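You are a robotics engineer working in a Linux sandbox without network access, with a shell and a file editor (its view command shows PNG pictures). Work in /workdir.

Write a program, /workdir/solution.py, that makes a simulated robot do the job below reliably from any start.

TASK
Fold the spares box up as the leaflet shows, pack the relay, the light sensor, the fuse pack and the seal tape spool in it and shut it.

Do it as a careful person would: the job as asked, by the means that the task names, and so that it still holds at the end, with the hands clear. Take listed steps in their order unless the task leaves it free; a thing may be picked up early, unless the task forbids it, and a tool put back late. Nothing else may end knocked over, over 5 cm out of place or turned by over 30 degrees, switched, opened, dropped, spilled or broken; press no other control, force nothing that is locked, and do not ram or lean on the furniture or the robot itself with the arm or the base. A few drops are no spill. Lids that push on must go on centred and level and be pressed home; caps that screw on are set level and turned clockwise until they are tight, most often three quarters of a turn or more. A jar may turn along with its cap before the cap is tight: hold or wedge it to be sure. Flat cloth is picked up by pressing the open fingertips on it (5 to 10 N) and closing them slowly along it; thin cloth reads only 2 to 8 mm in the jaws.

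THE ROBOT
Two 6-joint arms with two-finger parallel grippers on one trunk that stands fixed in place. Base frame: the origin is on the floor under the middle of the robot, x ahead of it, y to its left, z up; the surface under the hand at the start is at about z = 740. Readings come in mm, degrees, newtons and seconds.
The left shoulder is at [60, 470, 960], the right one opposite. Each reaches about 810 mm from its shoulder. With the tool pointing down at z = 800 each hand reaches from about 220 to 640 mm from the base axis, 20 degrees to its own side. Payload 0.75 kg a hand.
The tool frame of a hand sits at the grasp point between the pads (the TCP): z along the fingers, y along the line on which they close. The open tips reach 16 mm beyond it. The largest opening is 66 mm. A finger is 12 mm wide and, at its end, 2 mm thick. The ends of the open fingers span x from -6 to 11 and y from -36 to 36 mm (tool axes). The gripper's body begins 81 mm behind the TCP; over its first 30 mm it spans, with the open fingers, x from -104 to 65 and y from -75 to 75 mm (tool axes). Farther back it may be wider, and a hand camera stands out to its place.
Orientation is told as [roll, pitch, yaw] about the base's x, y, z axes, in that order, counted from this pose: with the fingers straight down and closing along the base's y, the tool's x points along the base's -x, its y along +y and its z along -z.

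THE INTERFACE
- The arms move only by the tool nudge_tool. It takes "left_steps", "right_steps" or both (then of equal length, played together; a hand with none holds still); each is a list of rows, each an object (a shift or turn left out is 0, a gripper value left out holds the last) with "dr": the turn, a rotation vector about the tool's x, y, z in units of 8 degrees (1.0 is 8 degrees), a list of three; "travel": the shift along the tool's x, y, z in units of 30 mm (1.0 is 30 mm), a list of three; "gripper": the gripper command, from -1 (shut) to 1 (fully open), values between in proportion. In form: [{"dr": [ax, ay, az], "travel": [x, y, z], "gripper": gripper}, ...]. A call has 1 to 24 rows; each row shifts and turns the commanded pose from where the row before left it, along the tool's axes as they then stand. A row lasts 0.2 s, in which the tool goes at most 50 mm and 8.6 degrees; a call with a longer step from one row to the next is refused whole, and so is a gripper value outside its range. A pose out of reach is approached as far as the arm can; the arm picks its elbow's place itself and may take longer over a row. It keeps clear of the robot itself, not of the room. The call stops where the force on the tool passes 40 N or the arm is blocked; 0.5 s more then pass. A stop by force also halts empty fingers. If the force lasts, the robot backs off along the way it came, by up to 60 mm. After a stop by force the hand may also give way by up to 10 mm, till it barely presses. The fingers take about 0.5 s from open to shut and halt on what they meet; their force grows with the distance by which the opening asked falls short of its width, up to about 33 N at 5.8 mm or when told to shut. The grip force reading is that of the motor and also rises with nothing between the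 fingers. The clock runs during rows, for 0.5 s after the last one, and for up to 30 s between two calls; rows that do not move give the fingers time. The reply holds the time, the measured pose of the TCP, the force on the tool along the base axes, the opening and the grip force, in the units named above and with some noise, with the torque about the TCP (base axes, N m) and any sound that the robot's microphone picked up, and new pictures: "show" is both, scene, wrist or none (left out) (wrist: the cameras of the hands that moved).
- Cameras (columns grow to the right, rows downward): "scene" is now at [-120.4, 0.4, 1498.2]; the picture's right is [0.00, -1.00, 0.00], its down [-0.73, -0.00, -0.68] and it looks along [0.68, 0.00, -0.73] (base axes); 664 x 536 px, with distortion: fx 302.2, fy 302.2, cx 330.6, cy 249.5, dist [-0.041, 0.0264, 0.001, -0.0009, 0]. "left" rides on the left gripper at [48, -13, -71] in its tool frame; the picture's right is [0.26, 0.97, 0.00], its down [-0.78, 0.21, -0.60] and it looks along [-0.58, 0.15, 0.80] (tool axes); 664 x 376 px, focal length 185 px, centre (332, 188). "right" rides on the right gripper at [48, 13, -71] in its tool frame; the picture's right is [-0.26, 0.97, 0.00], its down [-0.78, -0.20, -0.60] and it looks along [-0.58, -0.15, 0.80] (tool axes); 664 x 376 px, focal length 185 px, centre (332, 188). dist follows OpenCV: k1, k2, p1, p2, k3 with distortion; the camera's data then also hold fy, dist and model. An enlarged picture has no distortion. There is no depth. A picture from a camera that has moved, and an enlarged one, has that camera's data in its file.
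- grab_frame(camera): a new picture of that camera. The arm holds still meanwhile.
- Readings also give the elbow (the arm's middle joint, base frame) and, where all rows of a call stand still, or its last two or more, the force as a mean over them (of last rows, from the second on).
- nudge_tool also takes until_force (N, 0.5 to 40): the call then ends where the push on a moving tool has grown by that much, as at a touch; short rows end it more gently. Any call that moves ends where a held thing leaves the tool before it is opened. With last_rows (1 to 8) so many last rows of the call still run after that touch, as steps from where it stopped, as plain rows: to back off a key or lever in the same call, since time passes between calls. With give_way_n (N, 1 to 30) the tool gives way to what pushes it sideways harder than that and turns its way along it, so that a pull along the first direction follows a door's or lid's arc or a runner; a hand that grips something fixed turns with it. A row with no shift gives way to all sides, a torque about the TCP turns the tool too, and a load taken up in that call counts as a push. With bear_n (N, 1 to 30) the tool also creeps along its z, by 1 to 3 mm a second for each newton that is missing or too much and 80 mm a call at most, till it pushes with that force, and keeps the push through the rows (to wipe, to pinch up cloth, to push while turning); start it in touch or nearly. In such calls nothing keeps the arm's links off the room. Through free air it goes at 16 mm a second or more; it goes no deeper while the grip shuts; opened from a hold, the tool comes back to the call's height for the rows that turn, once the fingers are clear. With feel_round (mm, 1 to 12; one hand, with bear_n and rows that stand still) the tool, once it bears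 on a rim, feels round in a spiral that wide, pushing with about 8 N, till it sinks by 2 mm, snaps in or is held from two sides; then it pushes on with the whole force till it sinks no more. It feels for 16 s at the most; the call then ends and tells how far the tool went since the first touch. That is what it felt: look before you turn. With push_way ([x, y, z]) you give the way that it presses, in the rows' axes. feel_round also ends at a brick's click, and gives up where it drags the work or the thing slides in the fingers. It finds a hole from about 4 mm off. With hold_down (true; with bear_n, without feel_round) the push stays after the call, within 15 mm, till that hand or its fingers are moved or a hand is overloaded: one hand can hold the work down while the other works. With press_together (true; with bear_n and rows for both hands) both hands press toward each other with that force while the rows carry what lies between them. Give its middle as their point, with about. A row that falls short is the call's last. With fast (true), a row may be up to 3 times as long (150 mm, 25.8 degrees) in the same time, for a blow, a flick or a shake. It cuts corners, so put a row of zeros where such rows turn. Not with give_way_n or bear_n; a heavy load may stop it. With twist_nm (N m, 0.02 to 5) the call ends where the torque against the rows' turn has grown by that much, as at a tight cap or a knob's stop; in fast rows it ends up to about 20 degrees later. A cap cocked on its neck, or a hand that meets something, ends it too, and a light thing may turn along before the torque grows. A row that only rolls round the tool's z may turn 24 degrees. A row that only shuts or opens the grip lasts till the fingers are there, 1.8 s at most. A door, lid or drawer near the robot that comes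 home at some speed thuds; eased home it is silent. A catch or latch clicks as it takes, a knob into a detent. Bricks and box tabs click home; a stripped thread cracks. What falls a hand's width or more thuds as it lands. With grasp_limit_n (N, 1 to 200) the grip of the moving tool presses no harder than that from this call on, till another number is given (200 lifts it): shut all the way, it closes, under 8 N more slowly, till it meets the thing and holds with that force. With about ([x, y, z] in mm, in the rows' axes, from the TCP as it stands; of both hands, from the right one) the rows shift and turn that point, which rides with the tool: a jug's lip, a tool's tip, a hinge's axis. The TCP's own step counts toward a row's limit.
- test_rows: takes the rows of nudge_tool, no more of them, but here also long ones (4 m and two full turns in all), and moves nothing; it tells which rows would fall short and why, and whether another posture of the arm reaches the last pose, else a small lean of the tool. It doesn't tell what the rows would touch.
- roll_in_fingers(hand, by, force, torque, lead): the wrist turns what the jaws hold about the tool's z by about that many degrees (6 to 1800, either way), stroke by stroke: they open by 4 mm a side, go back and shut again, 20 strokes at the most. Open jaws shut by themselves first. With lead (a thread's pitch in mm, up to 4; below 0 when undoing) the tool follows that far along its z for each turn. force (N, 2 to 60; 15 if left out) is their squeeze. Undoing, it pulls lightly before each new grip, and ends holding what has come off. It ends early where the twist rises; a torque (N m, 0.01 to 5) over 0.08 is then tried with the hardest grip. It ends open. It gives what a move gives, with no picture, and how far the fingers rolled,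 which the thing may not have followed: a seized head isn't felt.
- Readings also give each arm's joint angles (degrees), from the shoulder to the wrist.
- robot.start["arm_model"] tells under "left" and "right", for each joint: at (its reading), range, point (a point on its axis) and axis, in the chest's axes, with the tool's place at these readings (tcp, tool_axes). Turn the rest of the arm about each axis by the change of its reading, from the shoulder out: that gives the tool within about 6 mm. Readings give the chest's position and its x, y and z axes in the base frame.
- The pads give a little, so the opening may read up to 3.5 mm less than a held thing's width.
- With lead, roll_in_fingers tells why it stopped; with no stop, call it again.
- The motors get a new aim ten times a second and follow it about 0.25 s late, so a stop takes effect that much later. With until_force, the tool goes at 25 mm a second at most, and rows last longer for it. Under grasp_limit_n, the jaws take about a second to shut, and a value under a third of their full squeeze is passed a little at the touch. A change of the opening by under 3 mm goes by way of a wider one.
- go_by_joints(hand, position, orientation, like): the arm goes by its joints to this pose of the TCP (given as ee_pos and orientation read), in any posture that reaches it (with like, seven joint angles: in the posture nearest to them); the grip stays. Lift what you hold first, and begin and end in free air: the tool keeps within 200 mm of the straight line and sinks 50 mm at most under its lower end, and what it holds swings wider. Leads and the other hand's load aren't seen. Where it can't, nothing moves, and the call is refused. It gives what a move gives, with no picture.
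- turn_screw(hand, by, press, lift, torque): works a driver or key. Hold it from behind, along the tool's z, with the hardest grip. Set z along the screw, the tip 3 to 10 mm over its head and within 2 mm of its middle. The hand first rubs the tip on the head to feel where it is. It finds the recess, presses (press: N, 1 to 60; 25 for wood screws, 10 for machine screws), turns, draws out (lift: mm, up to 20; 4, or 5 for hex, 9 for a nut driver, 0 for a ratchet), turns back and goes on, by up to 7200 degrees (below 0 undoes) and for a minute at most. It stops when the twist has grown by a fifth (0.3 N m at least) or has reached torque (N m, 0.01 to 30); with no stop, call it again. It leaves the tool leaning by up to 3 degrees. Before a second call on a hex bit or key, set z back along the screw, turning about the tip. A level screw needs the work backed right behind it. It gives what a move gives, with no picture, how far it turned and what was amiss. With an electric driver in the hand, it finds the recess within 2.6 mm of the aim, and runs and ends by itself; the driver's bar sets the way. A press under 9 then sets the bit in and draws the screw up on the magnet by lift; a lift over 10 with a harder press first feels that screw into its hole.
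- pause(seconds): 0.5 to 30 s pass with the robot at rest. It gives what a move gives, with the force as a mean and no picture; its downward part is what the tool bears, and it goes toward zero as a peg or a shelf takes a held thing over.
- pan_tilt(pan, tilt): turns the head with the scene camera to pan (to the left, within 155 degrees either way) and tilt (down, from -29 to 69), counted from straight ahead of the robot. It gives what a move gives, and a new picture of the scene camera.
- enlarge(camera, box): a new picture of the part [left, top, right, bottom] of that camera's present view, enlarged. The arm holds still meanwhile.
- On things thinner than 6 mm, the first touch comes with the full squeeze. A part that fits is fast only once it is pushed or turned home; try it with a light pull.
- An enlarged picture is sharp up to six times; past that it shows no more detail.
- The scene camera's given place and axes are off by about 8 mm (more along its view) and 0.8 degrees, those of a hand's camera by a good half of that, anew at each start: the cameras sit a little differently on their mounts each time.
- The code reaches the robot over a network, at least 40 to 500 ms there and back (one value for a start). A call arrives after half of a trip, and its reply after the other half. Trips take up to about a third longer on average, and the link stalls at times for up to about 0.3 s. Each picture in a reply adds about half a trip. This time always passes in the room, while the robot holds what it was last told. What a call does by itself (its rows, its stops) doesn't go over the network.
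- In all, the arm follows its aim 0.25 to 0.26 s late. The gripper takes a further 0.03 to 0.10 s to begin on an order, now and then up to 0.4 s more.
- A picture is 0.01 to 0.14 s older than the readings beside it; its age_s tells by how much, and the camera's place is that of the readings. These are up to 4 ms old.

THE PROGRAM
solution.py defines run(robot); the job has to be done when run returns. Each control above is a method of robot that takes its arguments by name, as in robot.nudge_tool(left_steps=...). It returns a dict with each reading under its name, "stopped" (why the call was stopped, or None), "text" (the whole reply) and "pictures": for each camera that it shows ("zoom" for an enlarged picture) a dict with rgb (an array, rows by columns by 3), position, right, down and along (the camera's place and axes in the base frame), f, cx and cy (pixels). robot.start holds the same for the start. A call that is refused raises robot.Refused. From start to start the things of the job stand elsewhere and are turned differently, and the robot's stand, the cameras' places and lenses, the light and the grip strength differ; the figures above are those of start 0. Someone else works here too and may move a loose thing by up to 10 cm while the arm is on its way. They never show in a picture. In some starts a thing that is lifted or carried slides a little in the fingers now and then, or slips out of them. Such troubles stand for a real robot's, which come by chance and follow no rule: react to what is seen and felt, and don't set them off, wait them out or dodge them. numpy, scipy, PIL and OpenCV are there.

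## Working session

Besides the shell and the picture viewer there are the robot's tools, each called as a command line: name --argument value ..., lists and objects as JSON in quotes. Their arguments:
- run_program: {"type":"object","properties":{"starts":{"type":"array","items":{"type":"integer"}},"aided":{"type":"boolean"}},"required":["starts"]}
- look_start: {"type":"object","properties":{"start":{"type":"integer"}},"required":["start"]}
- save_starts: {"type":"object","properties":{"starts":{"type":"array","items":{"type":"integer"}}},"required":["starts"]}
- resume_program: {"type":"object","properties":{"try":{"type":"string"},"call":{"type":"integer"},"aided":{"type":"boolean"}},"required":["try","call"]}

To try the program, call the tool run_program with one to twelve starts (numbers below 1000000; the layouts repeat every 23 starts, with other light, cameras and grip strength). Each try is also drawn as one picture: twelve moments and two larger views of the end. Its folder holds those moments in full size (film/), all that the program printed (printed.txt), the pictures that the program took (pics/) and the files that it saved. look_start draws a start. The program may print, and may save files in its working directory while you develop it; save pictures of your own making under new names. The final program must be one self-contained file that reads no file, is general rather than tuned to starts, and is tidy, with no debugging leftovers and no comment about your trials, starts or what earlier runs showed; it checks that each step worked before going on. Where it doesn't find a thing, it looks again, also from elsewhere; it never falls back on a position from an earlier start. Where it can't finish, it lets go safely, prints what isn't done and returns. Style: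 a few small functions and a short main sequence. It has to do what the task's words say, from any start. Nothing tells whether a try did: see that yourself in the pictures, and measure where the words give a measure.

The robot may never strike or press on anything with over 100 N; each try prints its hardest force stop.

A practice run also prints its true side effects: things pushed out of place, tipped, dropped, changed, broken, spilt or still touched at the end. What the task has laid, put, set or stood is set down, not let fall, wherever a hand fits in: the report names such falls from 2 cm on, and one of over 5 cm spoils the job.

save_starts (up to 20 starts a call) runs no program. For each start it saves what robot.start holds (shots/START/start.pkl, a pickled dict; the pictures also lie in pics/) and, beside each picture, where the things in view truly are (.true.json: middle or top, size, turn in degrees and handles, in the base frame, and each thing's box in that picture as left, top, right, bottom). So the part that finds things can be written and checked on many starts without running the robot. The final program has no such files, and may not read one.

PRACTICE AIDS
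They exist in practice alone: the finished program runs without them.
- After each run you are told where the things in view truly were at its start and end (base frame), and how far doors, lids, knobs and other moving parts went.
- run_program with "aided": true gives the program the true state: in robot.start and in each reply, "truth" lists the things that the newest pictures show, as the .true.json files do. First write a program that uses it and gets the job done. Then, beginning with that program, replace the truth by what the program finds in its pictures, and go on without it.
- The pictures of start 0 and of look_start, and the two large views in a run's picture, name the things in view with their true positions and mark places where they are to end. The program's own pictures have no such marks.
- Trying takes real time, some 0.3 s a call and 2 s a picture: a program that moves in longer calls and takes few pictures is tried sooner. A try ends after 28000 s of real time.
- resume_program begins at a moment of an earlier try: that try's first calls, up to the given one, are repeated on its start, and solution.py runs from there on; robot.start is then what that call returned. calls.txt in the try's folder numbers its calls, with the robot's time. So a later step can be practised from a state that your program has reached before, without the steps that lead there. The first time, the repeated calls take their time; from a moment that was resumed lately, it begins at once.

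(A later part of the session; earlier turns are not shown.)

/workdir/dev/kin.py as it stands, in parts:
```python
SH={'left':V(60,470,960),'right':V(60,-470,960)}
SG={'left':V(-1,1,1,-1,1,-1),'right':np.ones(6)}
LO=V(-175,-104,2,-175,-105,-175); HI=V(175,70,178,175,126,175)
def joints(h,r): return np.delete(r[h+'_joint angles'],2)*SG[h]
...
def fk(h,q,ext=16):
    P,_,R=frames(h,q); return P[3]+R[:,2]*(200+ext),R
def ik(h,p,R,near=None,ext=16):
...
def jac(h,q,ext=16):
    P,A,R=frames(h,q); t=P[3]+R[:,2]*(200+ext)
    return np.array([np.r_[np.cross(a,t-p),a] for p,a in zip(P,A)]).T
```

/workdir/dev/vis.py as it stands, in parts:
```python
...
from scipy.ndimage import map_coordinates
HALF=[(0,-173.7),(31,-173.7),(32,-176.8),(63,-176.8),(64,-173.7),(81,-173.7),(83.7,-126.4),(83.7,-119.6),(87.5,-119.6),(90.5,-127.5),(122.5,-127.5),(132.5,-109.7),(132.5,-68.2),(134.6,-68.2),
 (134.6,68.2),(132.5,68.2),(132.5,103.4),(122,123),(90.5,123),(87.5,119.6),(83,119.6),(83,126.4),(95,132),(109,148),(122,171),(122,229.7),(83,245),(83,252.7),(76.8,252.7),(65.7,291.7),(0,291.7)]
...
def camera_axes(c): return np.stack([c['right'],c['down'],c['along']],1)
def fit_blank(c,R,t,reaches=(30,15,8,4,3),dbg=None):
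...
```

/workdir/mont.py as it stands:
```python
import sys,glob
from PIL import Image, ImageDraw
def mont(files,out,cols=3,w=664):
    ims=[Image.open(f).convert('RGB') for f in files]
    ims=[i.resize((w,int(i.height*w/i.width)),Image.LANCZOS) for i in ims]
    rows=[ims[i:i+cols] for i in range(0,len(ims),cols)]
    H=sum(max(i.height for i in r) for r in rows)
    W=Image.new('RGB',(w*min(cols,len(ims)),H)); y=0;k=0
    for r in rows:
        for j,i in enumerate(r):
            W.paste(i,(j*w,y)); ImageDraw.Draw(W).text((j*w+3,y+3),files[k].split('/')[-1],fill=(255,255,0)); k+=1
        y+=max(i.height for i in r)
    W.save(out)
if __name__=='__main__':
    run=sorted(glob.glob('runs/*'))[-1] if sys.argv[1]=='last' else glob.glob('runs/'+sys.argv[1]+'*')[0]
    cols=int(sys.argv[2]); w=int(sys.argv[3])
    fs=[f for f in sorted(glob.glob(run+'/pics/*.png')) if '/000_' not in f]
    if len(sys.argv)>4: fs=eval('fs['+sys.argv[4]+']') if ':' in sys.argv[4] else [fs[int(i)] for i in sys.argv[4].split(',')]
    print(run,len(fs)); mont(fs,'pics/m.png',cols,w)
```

```bash
cd /workdir; cat > dev/lib.py <<'EOF'
import numpy as np, pickle, cv2
from scipy.spatial.transform import Rotation as Rot
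np.set_printoptions(precision=1, suppress=True, linewidth=200)
R0=np.diag([-1.,1,-1])
HANDS=('left','right')
def ori(o): return Rot.from_euler('xyz',o,degrees=True).as_matrix()@R0
def rpy(R): return Rot.from_matrix(R@R0).as_euler('xyz',degrees=True)
def Rz(a):
    c,s=np.cos(np.radians(a)),np.sin(np.radians(a)); return np.array([[c,-s,0],[s,c,0],[0,0,1]])
def Ry(a):
    c,s=np.cos(np.radians(a)),np.sin(np.radians(a)); return np.array([[c,0,s],[0,1,0],[-s,0,c]])
def Rx(a):
    c,s=np.cos(np.radians(a)),np.sin(np.radians(a)); return np.array([[1,0,0],[0,c,-s],[0,s,c]])
def V(*a): return np.array(a,float)
def rotv(v): return Rot.from_rotvec(v,degrees=True).as_matrix()
def vrot(R): return Rot.from_matrix(R).as_rotvec(degrees=True)
def aim(z,x):
    z=np.array(z,float); z/=np.linalg.norm(z); x=np.array(x,float); x=x-z*(x@z); x/=np.linalg.norm(x)
    return np.stack([x,np.cross(z,x),z],1)
def lean(az,tilt,roll=0):
    "fingers lean towards azimuth az by tilt; roll 0: jaws close level, camera underneath"
    return Rz(az)@Ry(-tilt)@R0@Rz(roll)
def proj(c,P):
    d=np.array(P)-c['position']; z=d@c['along']
    return np.stack([d@c['right']/z*c['f']+c['cx'],d@c['down']/z*c['f']+c['cy']],-1)
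EOF
cat > dev/bot.py <<'EOF'
TIP=V(0,0,16)
FRIC=V(.2,.65,.7,.15,.2,.3)
class Bot:
    def __init__(s,robot,state=None):
        s.r=robot; s.last=robot.start; s.quiet=False; s.log=[]
        s.cal={h:np.zeros(15) for h in HANDS}; s.cam=robot.start['pictures'].get('scene')
        s.bias={h:np.zeros(6) for h in HANDS}; s.dirn={h:np.zeros(6) for h in HANDS}; s.des={}; s.cmd={}; s.goal={}
        for h in HANDS: s.resync(h)
        if state: s.__dict__.update(state)
    def save(s,name='state'):
        pickle.dump({k:v for k,v in s.__dict__.items() if k not in('r','last','log')},open(name+'.pkl','wb')); pickle.dump(s.log,open('log.pkl','wb')); print('SAVED',name,s.last['t'])
    def read(s,h):
        R=ori(s.last[h+'_orientation']); p=np.array(s.last[h+'_ee_pos'])+R@TIP; q=joints(h,s.last)
        for i in range(2):
            p1,R1=fk(h,q); J=jac(h,q)*np.pi/180; J[3:]*=150
            q=q+np.linalg.solve(J.T@J+np.eye(6)*.05,J.T@np.r_[p-p1,np.radians(vrot(R@R1.T))*150])
        return q
    def resync(s,h):
        q=s.read(h); s.cmd[h]=fk(h,q); s.des[h]=q; s.dirn[h]=np.zeros(6); s.goal[h]=s.true(h,q)
    def true(s,h,q):
        p,R=fk(h,q+s.cal[h][:6]); return p+s.cal[h][12:15],R
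    def pose(s,h): return s.true(h,s.read(h))
    def solve(s,h,p,R,near=None):
        q=ik(h,p-s.cal[h][12:15],R,near)
        if q is None: raise Exception(f'{h} out of reach {p}')
        q=q-s.cal[h][:6]
        if (q<LO+2).any() or (q>HI-2).any(): raise Exception(f'{h} joint limit {q} {p}')
        return q
    def sync(s,h,p,R):
        q=s.solve(h,p,R); p,R=fk(h,q)
        s.last=s.r.go_by_joints(hand=h,position=list(p-R@TIP),orientation=list(rpy(R)),like=list(np.insert(q*SG[h],2,0)))
        s.cmd[h]=(p,R); s.des[h]=q; s.goal[h]=s.true(h,q)
    def move(s,step=25,turn=6,grip=None,hold=0,free=False,comp=True,**kw):
        ways={h:kw.pop(h) for h in HANDS if h in kw}; qs={h:[] for h in ways}
        for k in range(len(next(iter(ways.values())))):
            n=1; a={}; b={}
            for h in ways:
                a[h]=qs[h][-1] if qs[h] else s.des[h]; p,R=s.true(h,a[h]); P,Q=ways[h][k]; b[h]=s.solve(h,P,Q,None if free else a[h])
                n=max(n,np.linalg.norm(P-p)/step,np.linalg.norm(vrot(R.T@Q))/turn)
                if free:
                    F=[fk(h,a[h]+(b[h]-a[h])*t) for t in np.linspace(0,1,9)]
                    n=max(n,*[8*max(np.linalg.norm(f[0]-g[0])/step,np.linalg.norm(vrot(f[1].T@g[1]))/turn) for f,g in zip(F,F[1:])])
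            n=int(np.ceil(n-1e-6))
            for h in ways:
                p,R=s.true(h,a[h]); P,Q=s.goal[h]=ways[h][k]; q=a[h]
                for t in np.arange(1,n+1)/n:
                    q=a[h]+(b[h]-a[h])*t if free else s.solve(h,p+(P-p)*t,R@rotv(vrot(R.T@Q)*t),q)
                    qs[h].append(q)
        rows={h:[] for h in ways}
        for h in ways:
            for q in qs[h]:
                if comp: s.dirn[h]=np.clip(s.dirn[h]+(q-s.des[h])/.12,-1,1)
                s.des[h]=q; P,Q=fk(h,q+s.bias[h]+FRIC*s.dirn[h]); p,R=s.cmd[h]; s.cmd[h]=(P,Q)
                row={'travel':list(R.T@(P-p-(Q-R)@TIP)/30),'dr':list(vrot(R.T@Q)/8)}
                if grip is not None: row['gripper']=grip[h] if isinstance(grip,dict) else grip
                rows[h].append(row)
            rows[h]+=[{}]*hold
        for i in range(0,len(rows[h]),24):
            s.last=s.r.nudge_tool(**{h+'_steps':rows[h][i:i+24] for h in rows},**kw)
            for l in s.last['text'].split('\n'):
                if not l.startswith(('t:','left_','right_','chest','head','left joints','right joints')): print('  NOTE',l[:200])
            if s.last['stopped']:
                for h in rows: s.resync(h)
                break
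        for h in rows: s.log.append(dict(h=h,q=s.read(h),cmd=ik(h,*s.cmd[h],near=s.des[h]),dirn=s.dirn[h],des=s.des[h],F=s.last[h+'_contact_force'],hold=hold))
        if not s.quiet: s.rep(*rows)
    def settle(s,*hs,n=3,tol=1.2):
        q=s.quiet; s.quiet=True
        for i in range(n):
            if max(np.linalg.norm(s.goal[h][0]-s.pose(h)[0]) for h in hs)<tol: break
            for h in hs: s.bias[h]=s.bias[h]+s.des[h]-s.read(h)
            s.move(**{h:[s.goal[h]] for h in hs},hold=1)
        s.quiet=q
        if not q: s.rep(*hs)
    def rep(s,*hs):
        o=f"t={s.last['t']:.0f} "
        for h in hs:
            p,R=s.pose(h); q,Q=s.goal[h]
            try: c,B=s.box()
            except Exception: c,B=V(0,0,0),np.eye(3)
            o+=f"{h[0].upper()}{B.T@(p-c)} e{(B.T@(p-q)).round().astype(int)} F{(B.T@s.last[h+'_contact_force']).round().astype(int)} "
        print(' '.join((o+s.ang()).split()))
    def truth(s): return {t['name'].replace('spares box ',''):t for t in s.last.get('truth',[])}
    def ang(s):
        T=s.truth(); b=T.get('spares box')
        return (f"box {[int(v) for v in b['centre'][:2]]} {b['yaw']:.0f} {'t%d'%b['tilt'] if b['tilt'] else ''} " if b else '')+' '.join(sorted(''.join(w[0] for w in n.split())+f":{t['now']:.0f}" for n,t in T.items() if abs(t.get('now',0))>1))
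    def box(s):
        b=s.truth()['spares box']; c=V(b['centre'][0],b['centre'][1],740); return c,Rz(b['yaw'])
    def zoom(s,P,w=70):
        x,y=proj(s.cam,P); return s.r.enlarge(camera='scene',box=[int(x-w),int(y-w*.8),int(x+w),int(y+w*.8)])
    def camera(s,h,c,cal=None):
        cal=s.cal[h] if cal is None else cal
        p,R=fk(h,c['q']+cal[:6]); return p+cal[12:15]+R@(c['o']+cal[6:9]),R@rotv(cal[9:12])@c['C']
    def snap(s,h,box=None):
        r=s.r.grab_frame(camera=h) if box is None else s.r.enlarge(camera=h,box=box); c=r['pictures'][h if box is None else 'zoom']
        if 'truth' in r: s.last=dict(s.last,truth=r['truth'])
        c['q']=s.read(h); p,R=fk(h,c['q']); c['o']=R.T@(c['position']-p); c['C']=R.T@camera_axes(c); return c
PARK={'left':(V(300,330,1000),ori([0,0,0])),'right':(V(300,-330,1000),ori([0,0,0]))}
def calibrate(b,c,B):
    obs=[]; mid=c+B@V(0,50,0); yaw0=np.degrees(np.arctan2(B[1,0],B[0,0])); c0=c.copy()
    for h,s in (('left',-1),('right',1)):
        for az,tilt,roll,back,z in ((50,10,0,90,190),(10,25,0,90,150),(95,25,0,100,130),(60,25,-90,20,140),(100,40,-60,90,110),(50,25,70,60,150),(20,35,110,60,110),(50,40,150,110,110),(60,30,0,130,90)):
            R=lean(s*az,tilt,s*roll); d=R@V(-.15,-s*.1,1)
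            p=mid+V(0,0,z)-V(d[0],d[1],0)/np.hypot(d[0],d[1])*back
            for k in range(20):
                q=ik(h,p,R)
                if q is not None and q[2]>30 and q[1]<60: break
                p=p+(SH[h]-p)*V(.03,.03,0)
            if q[4]<10 or abs(q[5])>165: print('skip',h,az,q); continue
            b.move(**{h:[(p,R)]},free=True,step=35,hold=2); k=b.snap(h); pc,C=b.camera(h,k); d={}
            r=fit_blank(k,C.T@B,C.T@(c-pc),dbg=d)
            if r and r[2]>70 and r[2]>.8*r[3]:
                del k['rgb']; obs.append((h,k,r[0],r[1],np.linalg.cholesky(np.linalg.inv(d['cov']*.3+np.eye(6)*.3)).T))
            else: print('bad',h,az,tilt,roll,r and r[2:])
        b.move(**{h:[PARK[h]]},free=True,step=35)
    sig=np.tile([1,1,1,3,2,3,4,4,4,.4,.4,.4,2,2,2],2)
    def f(x):
        out=[x[:30]/sig]; c=c0+V(x[30],x[31],0); B=Rz(yaw0+x[32])
        for h,k,R,t,W in obs:
            pc,C=b.camera(h,k,x[:15] if h=='left' else x[15:30])
            out.append(W@np.r_[np.radians(vrot(C.T@B@R.T))*300,C.T@(c-pc)-t])
        return np.concatenate(out)
    sol=least_squares(f,np.zeros(33),loss='soft_l1'); x=sol.x
    print('cal',len(obs),round(sol.cost),x[:15],x[15:30],x[30:])
    b.cal={'left':x[:15],'right':x[15:30]}; b.obs=obs; b.off=V(x[30],x[31],0)
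    return c0+V(x[30],x[31],0),Rz(yaw0+x[32])
EOF
cat > dev/e5.py <<'EOF'
def run(robot):
    b=Bot(robot); b.quiet=True; c,B=b.box()
    for h in HANDS: b.sync(h,*PARK[h])
    b.move(left=[PARK['left']],right=[PARK['right']],grip=1)
    b.c,b.B=calibrate(b,c,B); b.zoom(c,100)
    b.save()
EOF
cat > mk.sh <<'EOF'
#!/bin/bash
# mk.sh experiment [state.pkl]
cd /workdir
cat dev/lib.py dev/kin.py dev/vis.py dev/bot.py > solution.py
if [ -n "$2" ]; then python3 -c "
import base64;print('import base64\nSTATE=pickle.loads(base64.b64decode(%r))'%base64.b64encode(open('$2','rb').read()))" >> solution.py; fi
cat dev/$1.py >> solution.py
EOF
chmod +x mk.sh; sed -i 's/(87.5,-119.6),(90.5,-127.5),(122.5,-127.5),(132.5,-109.7)/(87.5,-119.6),(90.5,-128.5),(122,-128.5),(132.5,-109.7)/' dev/vis.py; ./mk.sh e5
```

```text
(no output)
```

run_program --starts '[19]' --aided true

```text
start 19: the program ran to its end; ended at 74 s after 36 calls; force stops 0; side effects: none; picture: runs/007_start19/film.png
truly, at the start (base frame, mm): spares box middle [421.0, 35.0, 741.0], turned 173.0 degrees; relay middle [395.0, 363.0, 750.0], turned -28.0 degrees; spares box inside top [421.0, 33.0, 743.0], turned 173.0 degrees; light sensor middle [548.0, 375.0, 749.0], turned -155.0 degrees; fuse pack middle [286.0, -350.0, 749.0], turned 38.0 degrees; seal tape spool middle [447.0, -420.0, 748.0], turned -107.0 degrees; spares box right front ear middle [323.0, 144.0, 741.0], turned to -0.0 degrees (shut 90.0, open 0.0); spares box wall top middle [436.0, 157.0, 741.0], turned to -0.0 degrees (shut 90.0, open 0.0); spares box inner wall middle [439.0, 184.0, 741.0], turned to 0.0 degrees (shut 90.0, open 0.0); spares box front wall middle [433.0, 130.0, 741.0], turned to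 -0.0 degrees (shut 90.0, open 0.0); spares box right side middle [311.0, 48.0, 741.0], turned to 0.0 degrees (shut 90.0, open 0.0); spares box left front ear middle [543.0, 118.0, 741.0], turned to -0.0 degrees (shut 90.0, open 0.0); spares box left side middle [531.0, 22.0, 741.0], turned to 0.0 degrees (shut 90.0, open 0.0); spares box right back ear middle [300.0, -47.0, 741.0], turned to 0.0 degrees (shut 90.0, open 0.0); spares box back wall middle [410.0, -60.0, 741.0], turned to -0.0 degrees (shut 90.0, open 0.0); spares box right lid wing middle [299.0, -141.0, 741.0], turned to 0.0 degrees (shut 90.0, open 0.0)
truly, at the end (base frame, mm): spares box middle [421.0, 35.0, 741.0], turned 173.0 degrees; relay middle [395.0, 363.0, 750.0], turned -28.0 degrees; spares box inside top [421.0, 33.0, 743.0], turned 173.0 degrees; light sensor middle [548.0, 375.0, 749.0], turned -155.0 degrees; fuse pack middle [286.0, -350.0, 749.0], turned 38.0 degrees; seal tape spool middle [447.0, -420.0, 748.0], turned -107.0 degrees; spares box lid flap middle [389.0, -236.0, 741.0], turned to 0.0 degrees (shut 90.0, open 0.0); spares box right front ear middle [323.0, 144.0, 741.0], turned to -0.0 degrees (shut 90.0, open 0.0); spares box right lid wing middle [299.0, -141.0, 741.0], turned to 0.0 degrees (shut 90.0, open 0.0); spares box inner wall middle [439.0, 184.0, 741.0], turned to 0.0 degrees (shut 90.0, open 0.0); spares box lid middle [399.0, -150.0, 741.0], turned to -0.0 degrees (shut 90.0, open 0.0); spares box wall top middle [436.0, 157.0, 741.0], turned to -0.0 degrees (shut 90.0, open 0.0); spares box front wall middle [433.0, 130.0, 741.0], turned to -0.0 degrees (shut 90.0, open 0.0); spares box left lid wing middle [498.0, -165.0, 741.0], turned to 0.0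 degrees (shut 90.0, open 0.0); spares box right side middle [311.0, 48.0, 741.0], turned to 0.0 degrees (shut 90.0, open 0.0); spares box right back ear middle [300.0, -47.0, 741.0], turned to 0.0 degrees (shut 90.0, open 0.0)
truly, parts that move: spares box right front ear turns from 90 (shut) to 0 (open) degrees: -0 at the start, -0 to -0 on the way, -0 at the end; spares box wall top turns from 90 (shut) to 0 (open) degrees: -0 at the start, -0 to -0 on the way, -0 at the end; spares box inner wall turns from 90 (shut) to 0 (open) degrees: 0 at the start, 0 to 0 on the way, 0 at the end; spares box front wall turns from 90 (shut) to 0 (open) degrees: -0 at the start, -0 to -0 on the way, -0 at the end; spares box right side turns from 90 (shut) to 0 (open) degrees: 0 at the start, 0 to 0 on the way, 0 at the end; spares box left front ear turns from 90 (shut) to 0 (open) degrees: -0 at the start, -0 to -0 on the way, -0 at the end; spares box left side turns from 90 (shut) to 0 (open) degrees: 0 at the start, 0 to 0 on the way, 0 at the end; spares box right back ear turns from 90 (shut) to 0 (open) degrees: 0 at the start, 0 to 0 on the way, 0 at the end
skip left 20 [-67.7  32.8  87.9  39.9  41.4 176. ]
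skip left 50 [-56.   16.7 119.1  41.3   5.9 164.2]
skip right 20 [  66.2   28.5   95.7  -42.3   38.  -173.8]
skip right 50 [  53.2   13.4  124.5  -43.6    3.  -164. ]
cal 14 15 [-0.4 -0.3  0.2 -1.6 -2.8  0.3 -3.8 -3.5  3.   0.2  0.2  0.  -0.1  2.5 -0.4] [-0.2 -0.3 -0.1  0.1  0.4  0.6  1.9  3.8 -3.1 -0.1  0.5 -0.   0.1 -2.5 -0.2] [ 2.6 -5.  -0.4]
SAVED state 69.7
```

```bash
cd /workdir; cp runs/007_start19/state.pkl s19.pkl; python3 - <<'EOF'
import re
s=open('dev/bot.py').read()
s=s.replace("""c=V(b['centre'][0],b['centre'][1],740); return c,Rz(b['yaw'])""","""c=V(b['centre'][0],b['centre'][1],740); return c+getattr(s,'off',0),Rz(b['yaw']+getattr(s,'dyaw',0))""")
s=s.replace("b.off=V(x[30],x[31],0)","b.off=V(x[30],x[31],0); b.dyaw=x[32]")
open('dev/bot.py','w').write(s)
EOF
cat > dev/e6.py <<'EOF'
def run(robot):
    b=Bot(robot,STATE); b.quiet=False; b.dyaw=-.4; c,B=b.box(); W=lambda *p: c+B@V(*p)
    L=lean(-75,45); R=lean(-7,45,90)
    low=V(0,34,0)*np.sign(-(R@V(0,1,0))[2]); at=lambda *p:(W(*p)-R@low,R)
    print(low,b.solve('right',*at(145,10,5)))
    b.move(left=[(W(0,-30,100),L)],right=[at(150,20,100)],grip={'left':-1,'right':1},free=True)
    b.move(left=[(W(0,-30,15),L)],right=[at(145,20,12)]); b.settle('left','right')
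    b.move(left=[(W(0,-30,-6),L)],step=5,hold=1)
    c,B=b.box()
    for w in (6,3,1,0,-1,-2): b.move(right=[at(143,20,w)],step=3,hold=1)
    b.snap('right')
    for u in (139,135,131,127,123): b.move(right=[at(u,20,-1)],step=3,hold=1)
    b.snap('right')
    for w in (1,3,5,8,12,16): b.move(right=[at(123,20,w)],hold=1)
    b.snap('right'); b.zoom(W(110,10,0),60)
EOF
./mk.sh e6 s19.pkl
```

```text
(no output)
```

resume_program --try "007_start19" --call 36 --aided true

```text
start 19: the program ran to its end; ended at 109 s after 28 calls; force stops 0; side effects: kit box is still touched; picture: runs/008_start19/film.png
truly, at the start (base frame, mm): spares box middle [421.0, 35.0, 741.0], turned 173.0 degrees; relay middle [395.0, 363.0, 750.0], turned -28.0 degrees; spares box inside top [421.0, 33.0, 743.0], turned 173.0 degrees; light sensor middle [548.0, 375.0, 749.0], turned -155.0 degrees; fuse pack middle [286.0, -350.0, 749.0], turned 38.0 degrees; seal tape spool middle [447.0, -420.0, 748.0], turned -107.0 degrees; spares box right front ear middle [323.0, 144.0, 741.0], turned to -0.0 degrees (shut 90.0, open 0.0); spares box wall top middle [436.0, 157.0, 741.0], turned to -0.0 degrees (shut 90.0, open 0.0); spares box inner wall middle [439.0, 184.0, 741.0], turned to 0.0 degrees (shut 90.0, open 0.0); spares box front wall middle [433.0, 130.0, 741.0], turned to -0.0 degrees (shut 90.0, open 0.0); spares box right side middle [311.0, 48.0, 741.0], turned to 0.0 degrees (shut 90.0, open 0.0); spares box left front ear middle [543.0, 118.0, 741.0], turned to -0.0 degrees (shut 90.0, open 0.0); spares box left side middle [531.0, 22.0, 741.0], turned to 0.0 degrees (shut 90.0, open 0.0); spares box right back ear middle [300.0, -47.0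, 741.0], turned to 0.0 degrees (shut 90.0, open 0.0); spares box back wall middle [410.0, -60.0, 741.0], turned to -0.0 degrees (shut 90.0, open 0.0); spares box right lid wing middle [299.0, -141.0, 741.0], turned to 0.0 degrees (shut 90.0, open 0.0)
truly, at the end (base frame, mm): spares box middle [422.0, 32.0, 741.0], turned 173.0 degrees; relay middle [395.0, 363.0, 750.0], turned -28.0 degrees; spares box inside top [422.0, 30.0, 743.0], turned 173.0 degrees; light sensor middle [548.0, 375.0, 749.0], turned -155.0 degrees; fuse pack middle [286.0, -350.0, 749.0], turned 38.0 degrees; seal tape spool middle [447.0, -420.0, 748.0], turned -107.0 degrees; spares box front wall middle [434.0, 127.0, 741.0], turned to 0.0 degrees (shut 90.0, open 0.0); spares box wall top middle [437.0, 154.0, 742.0], turned to -0.0 degrees (shut 90.0, open 0.0); spares box right side middle [312.0, 45.0, 742.0], turned to 0.0 degrees (shut 90.0, open 0.0); spares box inner wall middle [440.0, 181.0, 742.0], turned to -0.0 degrees (shut 90.0, open 0.0); spares box left side middle [532.0, 18.0, 742.0], turned to 0.0 degrees (shut 90.0, open 0.0); spares box right back ear middle [301.0, -49.0, 742.0], turned to 0.0 degrees (shut 90.0, open 0.0); spares box right front ear middle [324.0, 142.0, 742.0], turned to 0.0 degrees (shut 90.0, open 0.0); spares box left front ear middle [544.0, 115.0, 742.0], turned to 0.0 degrees (shut 90.0, open 0.0); spares box back wall middle [411.0, -63.0, 741.0], turned to 0.0 degrees (shut 90.0, open 0.0); spares box left back ear middle [520.0, -76.0, 742.0], turned to 0.0 degrees (shut 90.0, open 0.0)
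truly, parts that move: spares box right front ear turns from 90 (shut) to 0 (open) degrees: -0 at the start, -0 to -0 on the way, 0 at the end; spares box wall top turns from 90 (shut) to 0 (open) degrees: -0 at the start, -0 to -0 on the way, -0 at the end; spares box inner wall turns from 90 (shut) to 0 (open) degrees: 0 at the start, 0 to 0 on the way, -0 at the end; spares box front wall turns from 90 (shut) to 0 (open) degrees: -0 at the start, -0 to -0 on the way, 0 at the end; spares box right side turns from 90 (shut) to 0 (open) degrees: 0 at the start, 0 to 0 on the way, 0 at the end; spares box left front ear turns from 90 (shut) to 0 (open) degrees: -0 at the start, -0 to -0 on the way, 0 at the end; spares box left side turns from 90 (shut) to 0 (open) degrees: 0 at the start, 0 to 0 on the way, 0 at the end; spares box right back ear turns from 90 (shut) to 0 (open) degrees: 0 at the start, 0 to 0 on the way, 0 at the end
[ -0. -34.  -0.] [  80.4   55.6   66.9  -50.7   65.8 -158.3]
t=84 L[ 1.4 -31.8 89.4] e[ 1 -2 -11] F[ 1 -1 1] R[127.6 23.8 111.3] e[ 2 4 -13] F[0 3 0] box [421, 35] 173
  NOTE right hand out of reach, approached as far as the arm can: row 2 (row 2: the arm would meet the robot's body; short by 17.0 mm and 0.0 degrees)
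t=85 L[ 6.2 -34.3 43.1] e[ 6 -4 28] F[-1 0 0] R[127.2 26.6 80.9] e[ 6 7 45] F[1 0 1] box [421, 35] 173
  NOTE right hand out of reach, approached as far as the arm can: row 1 (row 1: the arm would meet the robot's body; short by 47.0 mm and 2.0 degrees)
  NOTE right hand out of reach, approached as far as the arm can: row 1 (row 1: the arm would meet the robot's body; short by 48.0 mm and 2.0 degrees)
  NOTE right hand out of reach, approached as far as the arm can: row 1 (row 1: the arm would meet the robot's body; short by 48.0 mm and 2.0 degrees)
t=88 L[ 1.1 -31.1 13.3] e[ 1 0 -2] F[ 2 -1 1] R[127. 25.8 80.6] e[ 6 7 45] F[0 0 2] box [421, 34] 173
t=90 L[ -4.3 -25.5 10.3] e[-6 7 16] F[ 1 -1 12] box [422, 32] 173
  NOTE right hand out of reach, approached as far as the arm can: row 1 (row 1: the arm would meet the robot's body; short by 11.0 mm and 1.0 degrees)
t=90 R[126.6 25.1 79.1] e[ 8 5 49] F[ 0 -2 2] box [422, 32] 173
t=91 R[126.5 25.2 79. ] e[ 7 5 52] F[ 0 -1 2] box [422, 32] 173
t=92 R[126.4 25.3 78.9] e[ 7 5 54] F[-2 0 3] box [422, 32] 173
t=94 R[126.3 25.4 78.8] e[ 7 6 55] F[-1 -1 3] box [422, 32] 173
t=95 R[126.2 25.5 78.8] e[ 7 6 56] F[-1 -1 3] box [422, 32] 173
t=96 R[126.2 25.5 78.7] e[ 7 6 57] F[ 0 -1 3] box [422, 32] 173
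t=97 R[125. 25.3 79.7] e[10 5 57] F[0 2 0] box [422, 32] 173
t=98 R[121.9 24.6 79.2] e[11 5 56] F[1 3 0] box [422, 32] 173
t=100 R[118.4 23.9 79.2] e[11 4 56] F[ 1 -1 0] box [422, 32] 173
t=101 R[114.5 24.8 78.5] e[12 5 55] F[ 0 -1 1] box [422, 32] 173
t=102 R[110.5 25.7 78.3] e[12 6 55] F[0 2 0] box [422, 32] 173
t=103 R[109.3 22.2 85.9] e[10 2 61] F[0 3 0] box [422, 32] 173
t=104 R[109.3 24.6 86.2] e[10 5 59] F[ 0 2 -1] box [422, 32] 173
t=106 R[109.4 24.1 86.1] e[10 4 57] F[ 0 -2 -1] box [422, 32] 173
t=107 R[109.3 25.2 86.3] e[10 5 54] F[ 0 -2 -1] box [422, 32] 173
t=108 R[109.4 27.3 86.5] e[10 7 50] F[ 0 0 -1] box [422, 32] 173
t=109 R[109.4 25.9 89.9] e[10 6 50] F[1 1 0] box [422, 32] 173
```

```bash
cd /workdir; cat >> dev/bot.py <<'EOF'
def yaw_of(B): return np.degrees(np.arctan2(B[1,0],B[0,0]))
def drag(b,c1,yaw1):
    c,B=b.box(); y0=yaw_of(B); dy=(yaw1-y0+180)%360-180
    L=lean(-55,30); R=lean(55,30); pts={'left':V(0,-50,0),'right':V(0,160,0)}; O={'left':L,'right':R}
    def at(t,w): return {h:(c+(c1-c)*t+Rz(y0+dy*t)@pts[h]+V(0,0,w),Rz(dy*(t-.5))@O[h]) for h in HANDS}
    way=lambda *a:{h:[at(*k)[h] for k in a] for h in HANDS}
    b.move(**way((0,90)),grip=-1,free=True); b.move(**way((0,16))); b.settle(*HANDS)
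    b.move(**way((0,0)),step=6); b.move(**way(*[(t,0) for t in np.linspace(0,1,5)]),step=10,hold=1); b.move(**way((1,20),(1,90)),step=15)
EOF
cat > dev/e6.py <<'EOF'
def run(robot):
    b=Bot(robot,STATE); b.quiet=False; b.dyaw=-.4
    p,R=b.cmd['right']
    for x,y in ((60,-200),(120,-200),(160,-200),(180,-200),(200,-200),(220,-200),(200,-50),(200,-400),(240,-400)):
        r=robot.test_rows(right_steps=[{'travel':list(R.T@(V(x,y,950)-p)/30)}]+[{'travel':[0,0,1/3]}]*20)
        print(x,y,r['text'][:170])
    drag(b,V(440,-20,740),210)
    b.save()
    c,B=b.box(); W=lambda *p: c+B@V(*p)
    L=lean(-65,45); R=lean(yaw_of(B)+180,45,90)
    low=V(0,34,0)*np.sign(-(R@V(0,1,0))[2]); at=lambda *p:(W(*p)-R@low,R)
    b.move(left=[(W(0,-30,100),L)],right=[at(150,20,100)],grip={'left':-1,'right':1},free=True)
    b.move(left=[(W(0,-30,15),L)],right=[at(145,20,12)]); b.settle('left','right')
    b.move(left=[(W(0,-30,-4),L)],step=5,hold=1)
    c,B=b.box()
    for w in (6,3,1,0,-1,-2): b.move(right=[at(143,20,w)],step=3,hold=1)
    b.snap('right')
    for u in (139,135,131,127,123): b.move(right=[at(u,20,-1)],step=3,hold=1)
    b.snap('right')
    for w in (1,3,5,8,12,16): b.move(right=[at(123,20,w)],hold=1)
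    b.snap('right'); b.zoom(W(110,10,0),60)
EOF
./mk.sh e6 s19.pkl
```

```text
(no output)
```

resume_program --try "007_start19" --call 36 --aided true

```text
start 19: the program ran to its end; ended at 127 s after 45 calls; force stops 0; side effects: kit box is still touched; picture: runs/009_start19/film.png
truly, at the start (base frame, mm): spares box middle [421.0, 35.0, 741.0], turned 173.0 degrees; relay middle [395.0, 363.0, 750.0], turned -28.0 degrees; spares box inside top [421.0, 33.0, 743.0], turned 173.0 degrees; light sensor middle [548.0, 375.0, 749.0], turned -155.0 degrees; fuse pack middle [286.0, -350.0, 749.0], turned 38.0 degrees; seal tape spool middle [447.0, -420.0, 748.0], turned -107.0 degrees; spares box right front ear middle [323.0, 144.0, 741.0], turned to -0.0 degrees (shut 90.0, open 0.0); spares box wall top middle [436.0, 157.0, 741.0], turned to -0.0 degrees (shut 90.0, open 0.0); spares box inner wall middle [439.0, 184.0, 741.0], turned to 0.0 degrees (shut 90.0, open 0.0); spares box front wall middle [433.0, 130.0, 741.0], turned to -0.0 degrees (shut 90.0, open 0.0); spares box right side middle [311.0, 48.0, 741.0], turned to 0.0 degrees (shut 90.0, open 0.0); spares box left front ear middle [543.0, 118.0, 741.0], turned to -0.0 degrees (shut 90.0, open 0.0); spares box left side middle [531.0, 22.0, 741.0], turned to 0.0 degrees (shut 90.0, open 0.0); spares box right back ear middle [300.0, -47.0, 741.0], turned to 0.0 degrees (shut 90.0, open 0.0); spares box back wall middle [410.0, -60.0, 741.0], turned to -0.0 degrees (shut 90.0, open 0.0); spares box right lid wing middle [299.0, -141.0, 741.0], turned to 0.0 degrees (shut 90.0, open 0.0)
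truly, at the end (base frame, mm): spares box middle [443.0, 17.0, 741.0], turned -178.0 degrees; relay middle [395.0, 363.0, 750.0], turned -28.0 degrees; spares box inside top [443.0, 15.0, 743.0], turned -178.0 degrees; light sensor middle [548.0, 375.0, 749.0], turned -155.0 degrees; fuse pack middle [286.0, -350.0, 749.0], turned 38.0 degrees; seal tape spool middle [447.0, -420.0, 748.0], turned -107.0 degrees; spares box right side middle [332.0, 12.0, 741.0], turned to 0.0 degrees (shut 90.0, open 0.0); spares box front wall middle [438.0, 112.0, 742.0], turned to 0.0 degrees (shut 90.0, open 0.0); spares box right back ear middle [336.0, -83.0, 741.0], turned to 0.0 degrees (shut 90.0, open 0.0); spares box wall top middle [437.0, 140.0, 742.0], turned to -0.0 degrees (shut 90.0, open 0.0); spares box inner wall middle [436.0, 167.0, 742.0], turned to -0.0 degrees (shut 90.0, open 0.0); spares box left side middle [553.0, 21.0, 742.0], turned to 0.0 degrees (shut 90.0, open 0.0); spares box right front ear middle [328.0, 109.0, 742.0], turned to 0.0 degrees (shut 90.0, open 0.0); spares box back wall middle [447.0, -79.0, 741.0], turned to 0.0 degrees (shut 90.0, open 0.0); spares box right lid wing middle [351.0, -177.0, 742.0], turned to 0.1 degrees (shut 90.0, open 0.0); spares box left back ear middle [557.0, -74.0, 742.0], turned to 0.0 degrees (shut 90.0, open 0.0)
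truly, parts that move: spares box right front ear turns from 90 (shut) to 0 (open) degrees: -0 at the start, -0 to -0 on the way, 0 at the end; spares box wall top turns from 90 (shut) to 0 (open) degrees: -0 at the start, -0 to -0 on the way, -0 at the end; spares box inner wall turns from 90 (shut) to 0 (open) degrees: 0 at the start, 0 to 0 on the way, -0 at the end; spares box front wall turns from 90 (shut) to 0 (open) degrees: -0 at the start, -0 to -0 on the way, 0 at the end; spares box right side turns from 90 (shut) to 0 (open) degrees: 0 at the start, 0 to 0.1 on the way, 0 at the end; spares box left front ear turns from 90 (shut) to 0 (open) degrees: -0 at the start, -0 to -0 on the way, 0 at the end; spares box left side turns from 90 (shut) to 0 (open) degrees: 0 at the start, 0 to 0 on the way, 0 at the end; spares box right back ear turns from 90 (shut) to 0 (open) degrees: 0 at the start, 0 to 0 on the way, 0 at the end
l short: row 19, 20, 21 (row 19: the arm would meet the robot's body; short by 9.0 mm and 0.0 degrees; no clear posture reaches the last pose from her
200 -400 right hand would fall short: row 19, 20, 21 (row 19: the arm would meet the robot's body; short by 12.0 mm and 0.0 degrees; no clear posture reaches the last pose from he
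240 -400 every row is in reach
t=79 L[ 2.6 -50.7 78.7] e[ 3 -1 -11] F[ 2 -1 0] R[ 1.8 162.6 80.9] e[ 2 3 -9] F[1 1 0] box [421, 35] 173
t=80 L[ 8.6 -53.6 8.2] e[ 7 -3 -8] F[ 5 -5 10] R[ 5. 165.2 8.8] e[ 4 6 -7] F[ 3 5 11] box [422, 34] 173
t=84 L[ 2.7 -50.7 10. ] e[ 2 -1 -6] F[1 0 0] R[ 3.1 161.5 10.8] e[ 2 1 -5] F[ 0 0 -1] box [422, 35] 173
t=85 L[ -7.3 -44.3 11.7] e[-8 6 12] F[ 1 -1 1] R[ -4.8 153.3 9.7] e[-6 -7 10] F[1 2 1] box [422, 35] 173
t=89 L[19.4 -6.4 11.7] e[-10 4 12] F[ 2 -2 1] R[-72.2 171.5 10.4] e[-5 -4 10] F[3 1 2] box [442, 19] -177
t=91 L[ 21. -7.9 100.2] e[-7 2 10] F[ 0 0 -1] R[-75.8 173.6 96.6] e[-4 -1 7] F[-1 0 -1] box [441, 19] -178
SAVED state 91.2
t=100 L[ -4.7 -29.7 106.7] e[-5 0 7] F[-2 2 -2] R[126.8 20.2 126.4] e[1 0 2] F[ 0 -4 -1] box [441, 19] -178
t=101 L[-10.2 -25.9 28.5] e[-10 4 14] F[ 1 -1 2] R[121.1 14.6 43.5] e[ 0 -5 7] F[0 2 1] box [441, 19] -178
t=105 L[ 1.8 -30.2 12.7] e[ 2 0 -2] F[ 0 -1 0] R[121.4 21.9 32.2] e[ 0 2 -4] F[1 0 0] box [441, 19] -178
t=106 L[ -1.3 -26.7 10.3] e[-2 5 14] F[ 0 -1 11] box [442, 17] -178
t=108 R[122.6 26.2 25.7] e[ 4 6 -4] F[1 0 4] box [442, 17] -178
t=109 R[122.6 26.2 25.7] e[ 4 6 -1] F[3 3 6] box [442, 17] -178
t=110 R[122.3 25.5 25.7] e[3 5 1] F[5 5 9] box [442, 17] -178
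t=111 R[122. 25.3 25.7] e[3 5 2] F[5 6 9] box [442, 17] -178
t=112 R[121.4 24.3 25.7] e[2 4 3] F[ 6 8 11] box [442, 17] -178
t=113 R[121.4 23.5 25.7] e[2 3 4] F[ 5 7 12] box [442, 17] -178
t=114 R[120.5 22.1 25.6] e[6 2 3] F[ 5 7 10] box [442, 17] -178
t=116 R[119.1 19.4 25.7] e[ 8 -1 3] F[ 5 6 10] box [442, 17] -178
t=117 R[117.8 17.7 25.6] e[11 -2 3] F[6 5 9] box [442, 17] -178
t=118 R[115.7 15.9 25.7] e[13 -4 3] F[6 5 9] box [442, 17] -178
t=120 R[113.2 14.7 25.7] e[14 -5 3] F[7 4 8] box [442, 17] -178
t=121 R[110.4 16.1 26. ] e[11 -4 1] F[ 2 -3 1] box [442, 17] -178
t=122 R[110. 17.7 25.7] e[11 -2 -1] F[ 2 -2 2] box [442, 17] -178
t=123 R[111.1 19.8 25.9] e[11 0 -3] F[ 1 -4 0] box [443, 17] -178
t=124 R[110.6 24.3 26. ] e[11 4 -6] F[ 2 -3 0] box [443, 17] -178
t=125 R[110.5 27.1 26.1] e[ 11 7 -10] F[ 2 -3 -2] box [443, 17] -178
t=126 R[103.5 30.9 31.2] e[ 4 11 -9] F[-2 -3 -2] box [443, 17] -178
```

```bash
cd /workdir; cat $(ls -d runs/* | tail -1)/printed.txt | head -16;  python3 mont.py last 2 664
```

```text
60 -200 right hand would fall short: row 13, 14, 15, 16, 17, 18, 19, 20, 21 (row 13: the arm would meet the robot's body; short by 9.0 mm and 0.0 degrees; no clear posture reache
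120 -200 right hand would fall short: row 13, 14, 15, 16, 17, 18, 19, 20, 21 (row 13: the arm would meet the robot's body; short by 8.0 mm and 0.0 degrees; no clear posture reache
160 -200 right hand would fall short: row 13, 14, 15, 16, 17, 18, 19, 20, 21 (row 13: the arm would meet the robot's body; short by 8.0 mm and 0.0 degrees; no clear posture reache
180 -200 right hand would fall short: row 13, 14, 15, 16, 17, 18, 19, 20, 21 (row 13: the arm would meet the robot's body; short by 9.0 mm and 0.0 degrees; no clear posture reache
200 -200 right hand would fall short: row 19, 20, 21 (row 19: the arm would meet the robot's body; short by 9.0 mm and 0.0 degrees; no clear posture reaches the last pose from her
220 -200 every row is in reach
200 -50 right hand would fall short: row 19, 20, 21 (row 19: the arm would meet the robot's body; short by 9.0 mm and 0.0 degrees; no clear posture reaches the last pose from her
200 -400 right hand would fall short: row 19, 20, 21 (row 19: the arm would meet the robot's body; short by 12.0 mm and 0.0 degrees; no clear posture reaches the last pose from he
240 -400 every row is in reach
t=79 L[ 2.6 -50.7 78.7] e[ 3 -1 -11] F[ 2 -1 0] R[ 1.8 162.6 80.9] e[ 2 3 -9] F[1 1 0] box [421, 35] 173
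t=80 L[ 8.6 -53.6 8.2] e[ 7 -3 -8] F[ 5 -5 10] R[ 5. 165.2 8.8] e[ 4 6 -7] F[ 3 5 11] box [422, 34] 173
t=84 L[ 2.7 -50.7 10. ] e[ 2 -1 -6] F[1 0 0] R[ 3.1 161.5 10.8] e[ 2 1 -5] F[ 0 0 -1] box [422, 35] 173
t=85 L[ -7.3 -44.3 11.7] e[-8 6 12] F[ 1 -1 1] R[ -4.8 153.3 9.7] e[-6 -7 10] F[1 2 1] box [422, 35] 173
t=89 L[19.4 -6.4 11.7] e[-10 4 12] F[ 2 -2 1] R[-72.2 171.5 10.4] e[-5 -4 10] F[3 1 2] box [442, 19] -177
t=91 L[ 21. -7.9 100.2] e[-7 2 10] F[ 0 0 -1] R[-75.8 173.6 96.6] e[-4 -1 7] F[-1 0 -1] box [441, 19] -178
SAVED state 91.2
runs/009_start19 5
```

View /workdir/pics/m.png

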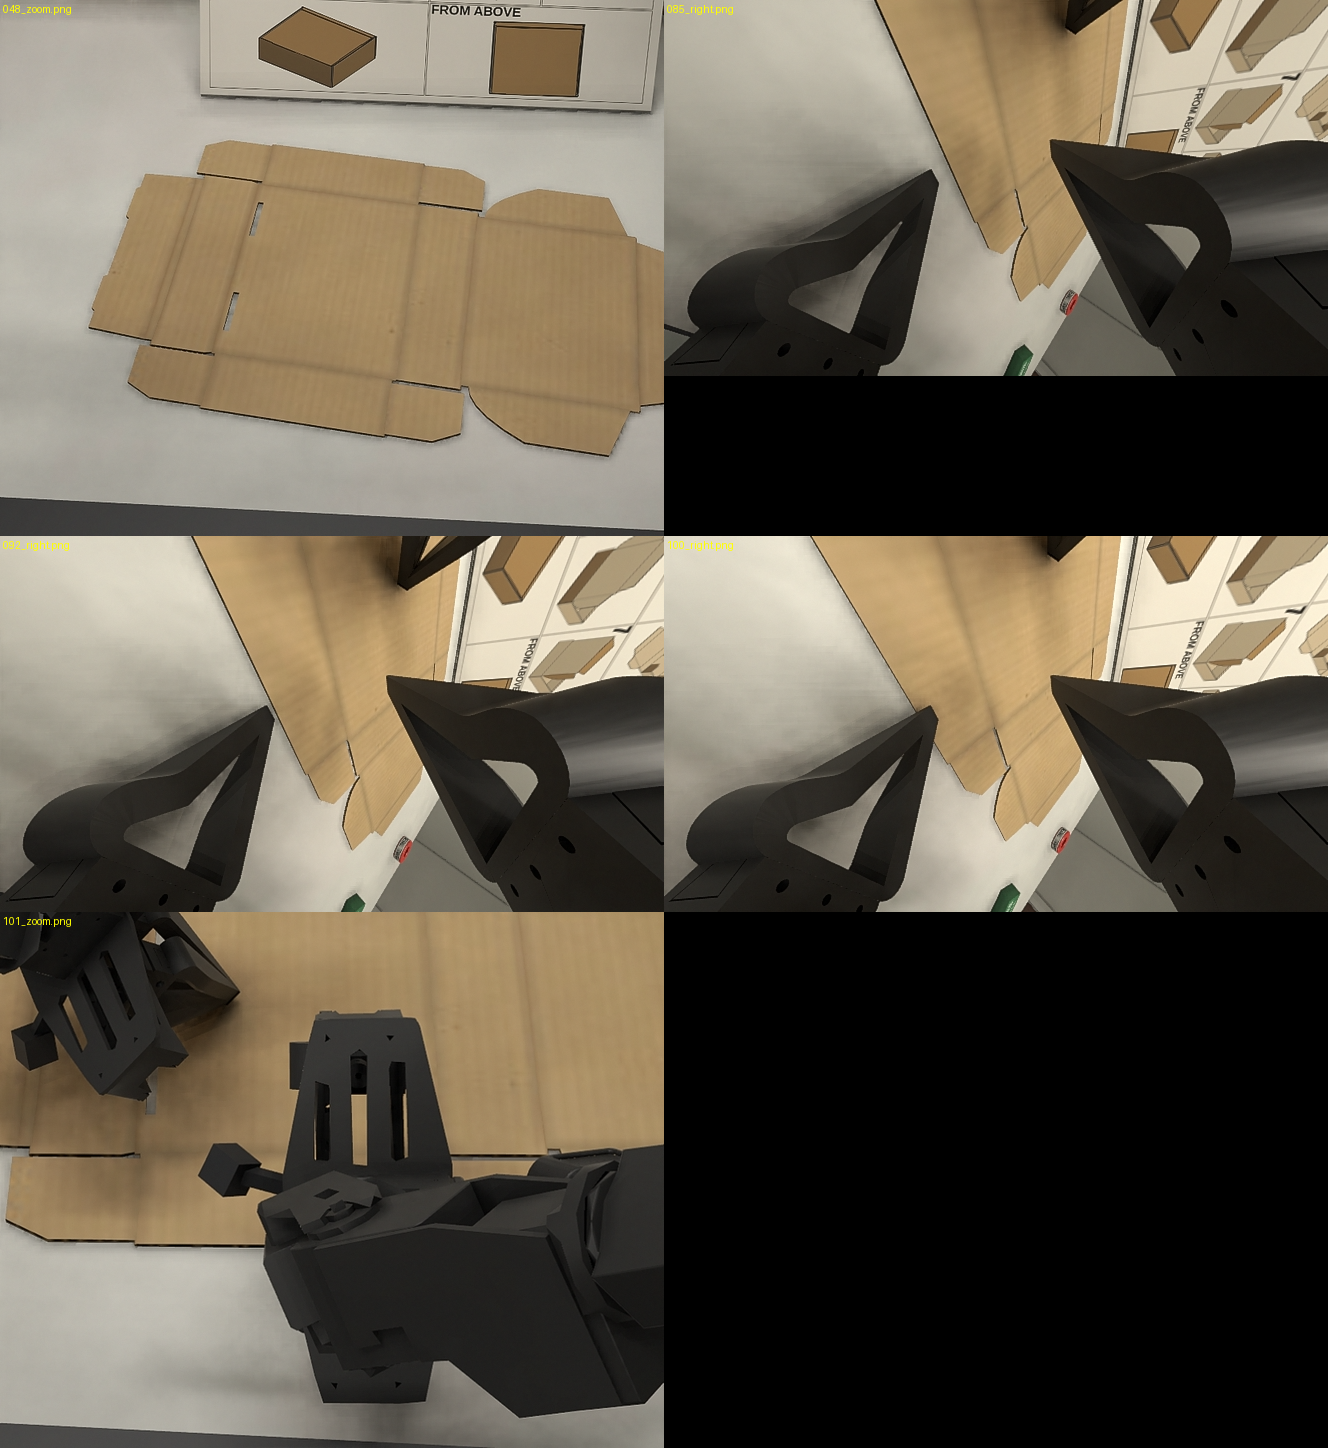

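```bash
cd /workdir; cat > dev/e7.py <<'EOF'
def run(robot):
    b=Bot(robot,STATE); b.quiet=True; rng=np.random.default_rng(1); log=[]
    for h,s in (('right',1),('left',-1)):
      for P,R in ((V(420,-s*50,800),lean(s*50,40,0)),(V(350,-s*250,800),lean(s*50,15,s*60))):
        b.sync(h,P+V(0,0,60),R); b.dirn[h]*=0; b.bias[h]*=0
        b.move(**{h:[(P,R)]},comp=False)
        def rec(tag):
            qc=ik(h,*b.cmd[h],near=b.des[h]); log.append((h,tag,qc,b.read(h),b.last[h+'_contact_force'],b.last['t']))
        rec('go')
        for k in range(3): b.last=robot.pause(seconds=2); rec('wait')
        q0=b.des[h].copy()
        for a in (.5,1,1.5,2,3,2.5,2,1.5,1,0,-3,-2.5,-2,-1.5,-1,0,3,-3,3,0):
            q=q0+a*V(1,.7,-1,1,1,1)
            b.move(**{h:[b.true(h,q)]},comp=False); rec(a)
      b.move(**{h:[PARK[h]]},free=True,comp=False)
    pickle.dump(log,open('id.pkl','wb'))
EOF
./mk.sh e7 s19.pkl; cat > an4.py <<'EOF'
exec(open('dev/lib.py').read()); import glob
np.set_printoptions(precision=2)
L=pickle.load(open(sorted(glob.glob('runs/*/id.pkl'))[-1],'rb'))
for a,b in zip(L[:24],L[24:48]): print(str(a[1]).ljust(5),a[3]-a[2],b[3]-b[2])
print(L[0][2],L[24][2])
for a,b in list(zip(L[48:72],L[72:]))[8::2]: print(str(a[1]).ljust(5),a[3]-a[2],b[3]-b[2])
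EOF
```

```text
(no output)
```

resume_program --try "007_start19" --call 36

```text
start 19: the program ran to its end; ended at 199 s after 102 calls; force stops 0; side effects: none; picture: runs/010_start19/film.png
truly, at the start (base frame, mm): spares box middle [421.0, 35.0, 741.0], turned 173.0 degrees; relay middle [395.0, 363.0, 750.0], turned -28.0 degrees; spares box inside top [421.0, 33.0, 743.0], turned 173.0 degrees; light sensor middle [548.0, 375.0, 749.0], turned -155.0 degrees; fuse pack middle [286.0, -350.0, 749.0], turned 38.0 degrees; seal tape spool middle [447.0, -420.0, 748.0], turned -107.0 degrees; spares box right front ear middle [323.0, 144.0, 741.0], turned to -0.0 degrees (shut 90.0, open 0.0); spares box wall top middle [436.0, 157.0, 741.0], turned to -0.0 degrees (shut 90.0, open 0.0); spares box inner wall middle [439.0, 184.0, 741.0], turned to 0.0 degrees (shut 90.0, open 0.0); spares box front wall middle [433.0, 130.0, 741.0], turned to -0.0 degrees (shut 90.0, open 0.0); spares box right side middle [311.0, 48.0, 741.0], turned to 0.0 degrees (shut 90.0, open 0.0); spares box left front ear middle [543.0, 118.0, 741.0], turned to -0.0 degrees (shut 90.0, open 0.0); spares box left side middle [531.0, 22.0, 741.0], turned to 0.0 degrees (shut 90.0, open 0.0); spares box right back ear middle [300.0, -47.0, 741.0], turned to 0.0 degrees (shut 90.0, open 0.0); spares box back wall middle [410.0, -60.0, 741.0], turned to -0.0 degrees (shut 90.0, open 0.0); spares box right lid wing middle [299.0, -141.0, 741.0], turned to 0.0 degrees (shut 90.0, open 0.0)
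truly, at the end (base frame, mm): spares box middle [421.0, 35.0, 741.0], turned 173.0 degrees; relay middle [395.0, 363.0, 750.0], turned -28.0 degrees; spares box inside top [421.0, 33.0, 743.0], turned 173.0 degrees; light sensor middle [548.0, 375.0, 749.0], turned -155.0 degrees; fuse pack middle [286.0, -350.0, 749.0], turned 38.0 degrees; seal tape spool middle [447.0, -420.0, 748.0], turned -107.0 degrees; spares box lid flap middle [389.0, -236.0, 741.0], turned to 0.0 degrees (shut 90.0, open 0.0); spares box right front ear middle [323.0, 144.0, 741.0], turned to -0.0 degrees (shut 90.0, open 0.0); spares box right lid wing middle [299.0, -141.0, 741.0], turned to 0.0 degrees (shut 90.0, open 0.0); spares box lid middle [399.0, -150.0, 741.0], turned to -0.0 degrees (shut 90.0, open 0.0); spares box inner wall middle [439.0, 184.0, 741.0], turned to 0.0 degrees (shut 90.0, open 0.0); spares box wall top middle [436.0, 157.0, 741.0], turned to -0.0 degrees (shut 90.0, open 0.0); spares box front wall middle [433.0, 130.0, 741.0], turned to -0.0 degrees (shut 90.0, open 0.0); spares box left lid wing middle [498.0, -165.0, 741.0], turned to 0.0 degrees (shut 90.0, open 0.0); spares box right back ear middle [300.0, -47.0, 741.0], turned to 0.0 degrees (shut 90.0, open 0.0); spares box right side middle [311.0, 48.0, 741.0], turned to 0.0 degrees (shut 90.0, open 0.0)
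truly, parts that move: spares box right front ear turns from 90 (shut) to 0 (open) degrees: -0 at the start, -0 to -0 on the way, -0 at the end; spares box wall top turns from 90 (shut) to 0 (open) degrees: -0 at the start, -0 to -0 on the way, -0 at the end; spares box inner wall turns from 90 (shut) to 0 (open) degrees: 0 at the start, 0 to 0 on the way, 0 at the end; spares box front wall turns from 90 (shut) to 0 (open) degrees: -0 at the start, -0 to -0 on the way, -0 at the end; spares box right side turns from 90 (shut) to 0 (open) degrees: 0 at the start, 0 to 0 on the way, 0 at the end; spares box left front ear turns from 90 (shut) to 0 (open) degrees: -0 at the start, -0 to -0 on the way, -0 at the end; spares box left side turns from 90 (shut) to 0 (open) degrees: 0 at the start, 0 to 0 on the way, 0 at the end; spares box right back ear turns from 90 (shut) to 0 (open) degrees: 0 at the start, 0 to 0 on the way, 0 at the end
```

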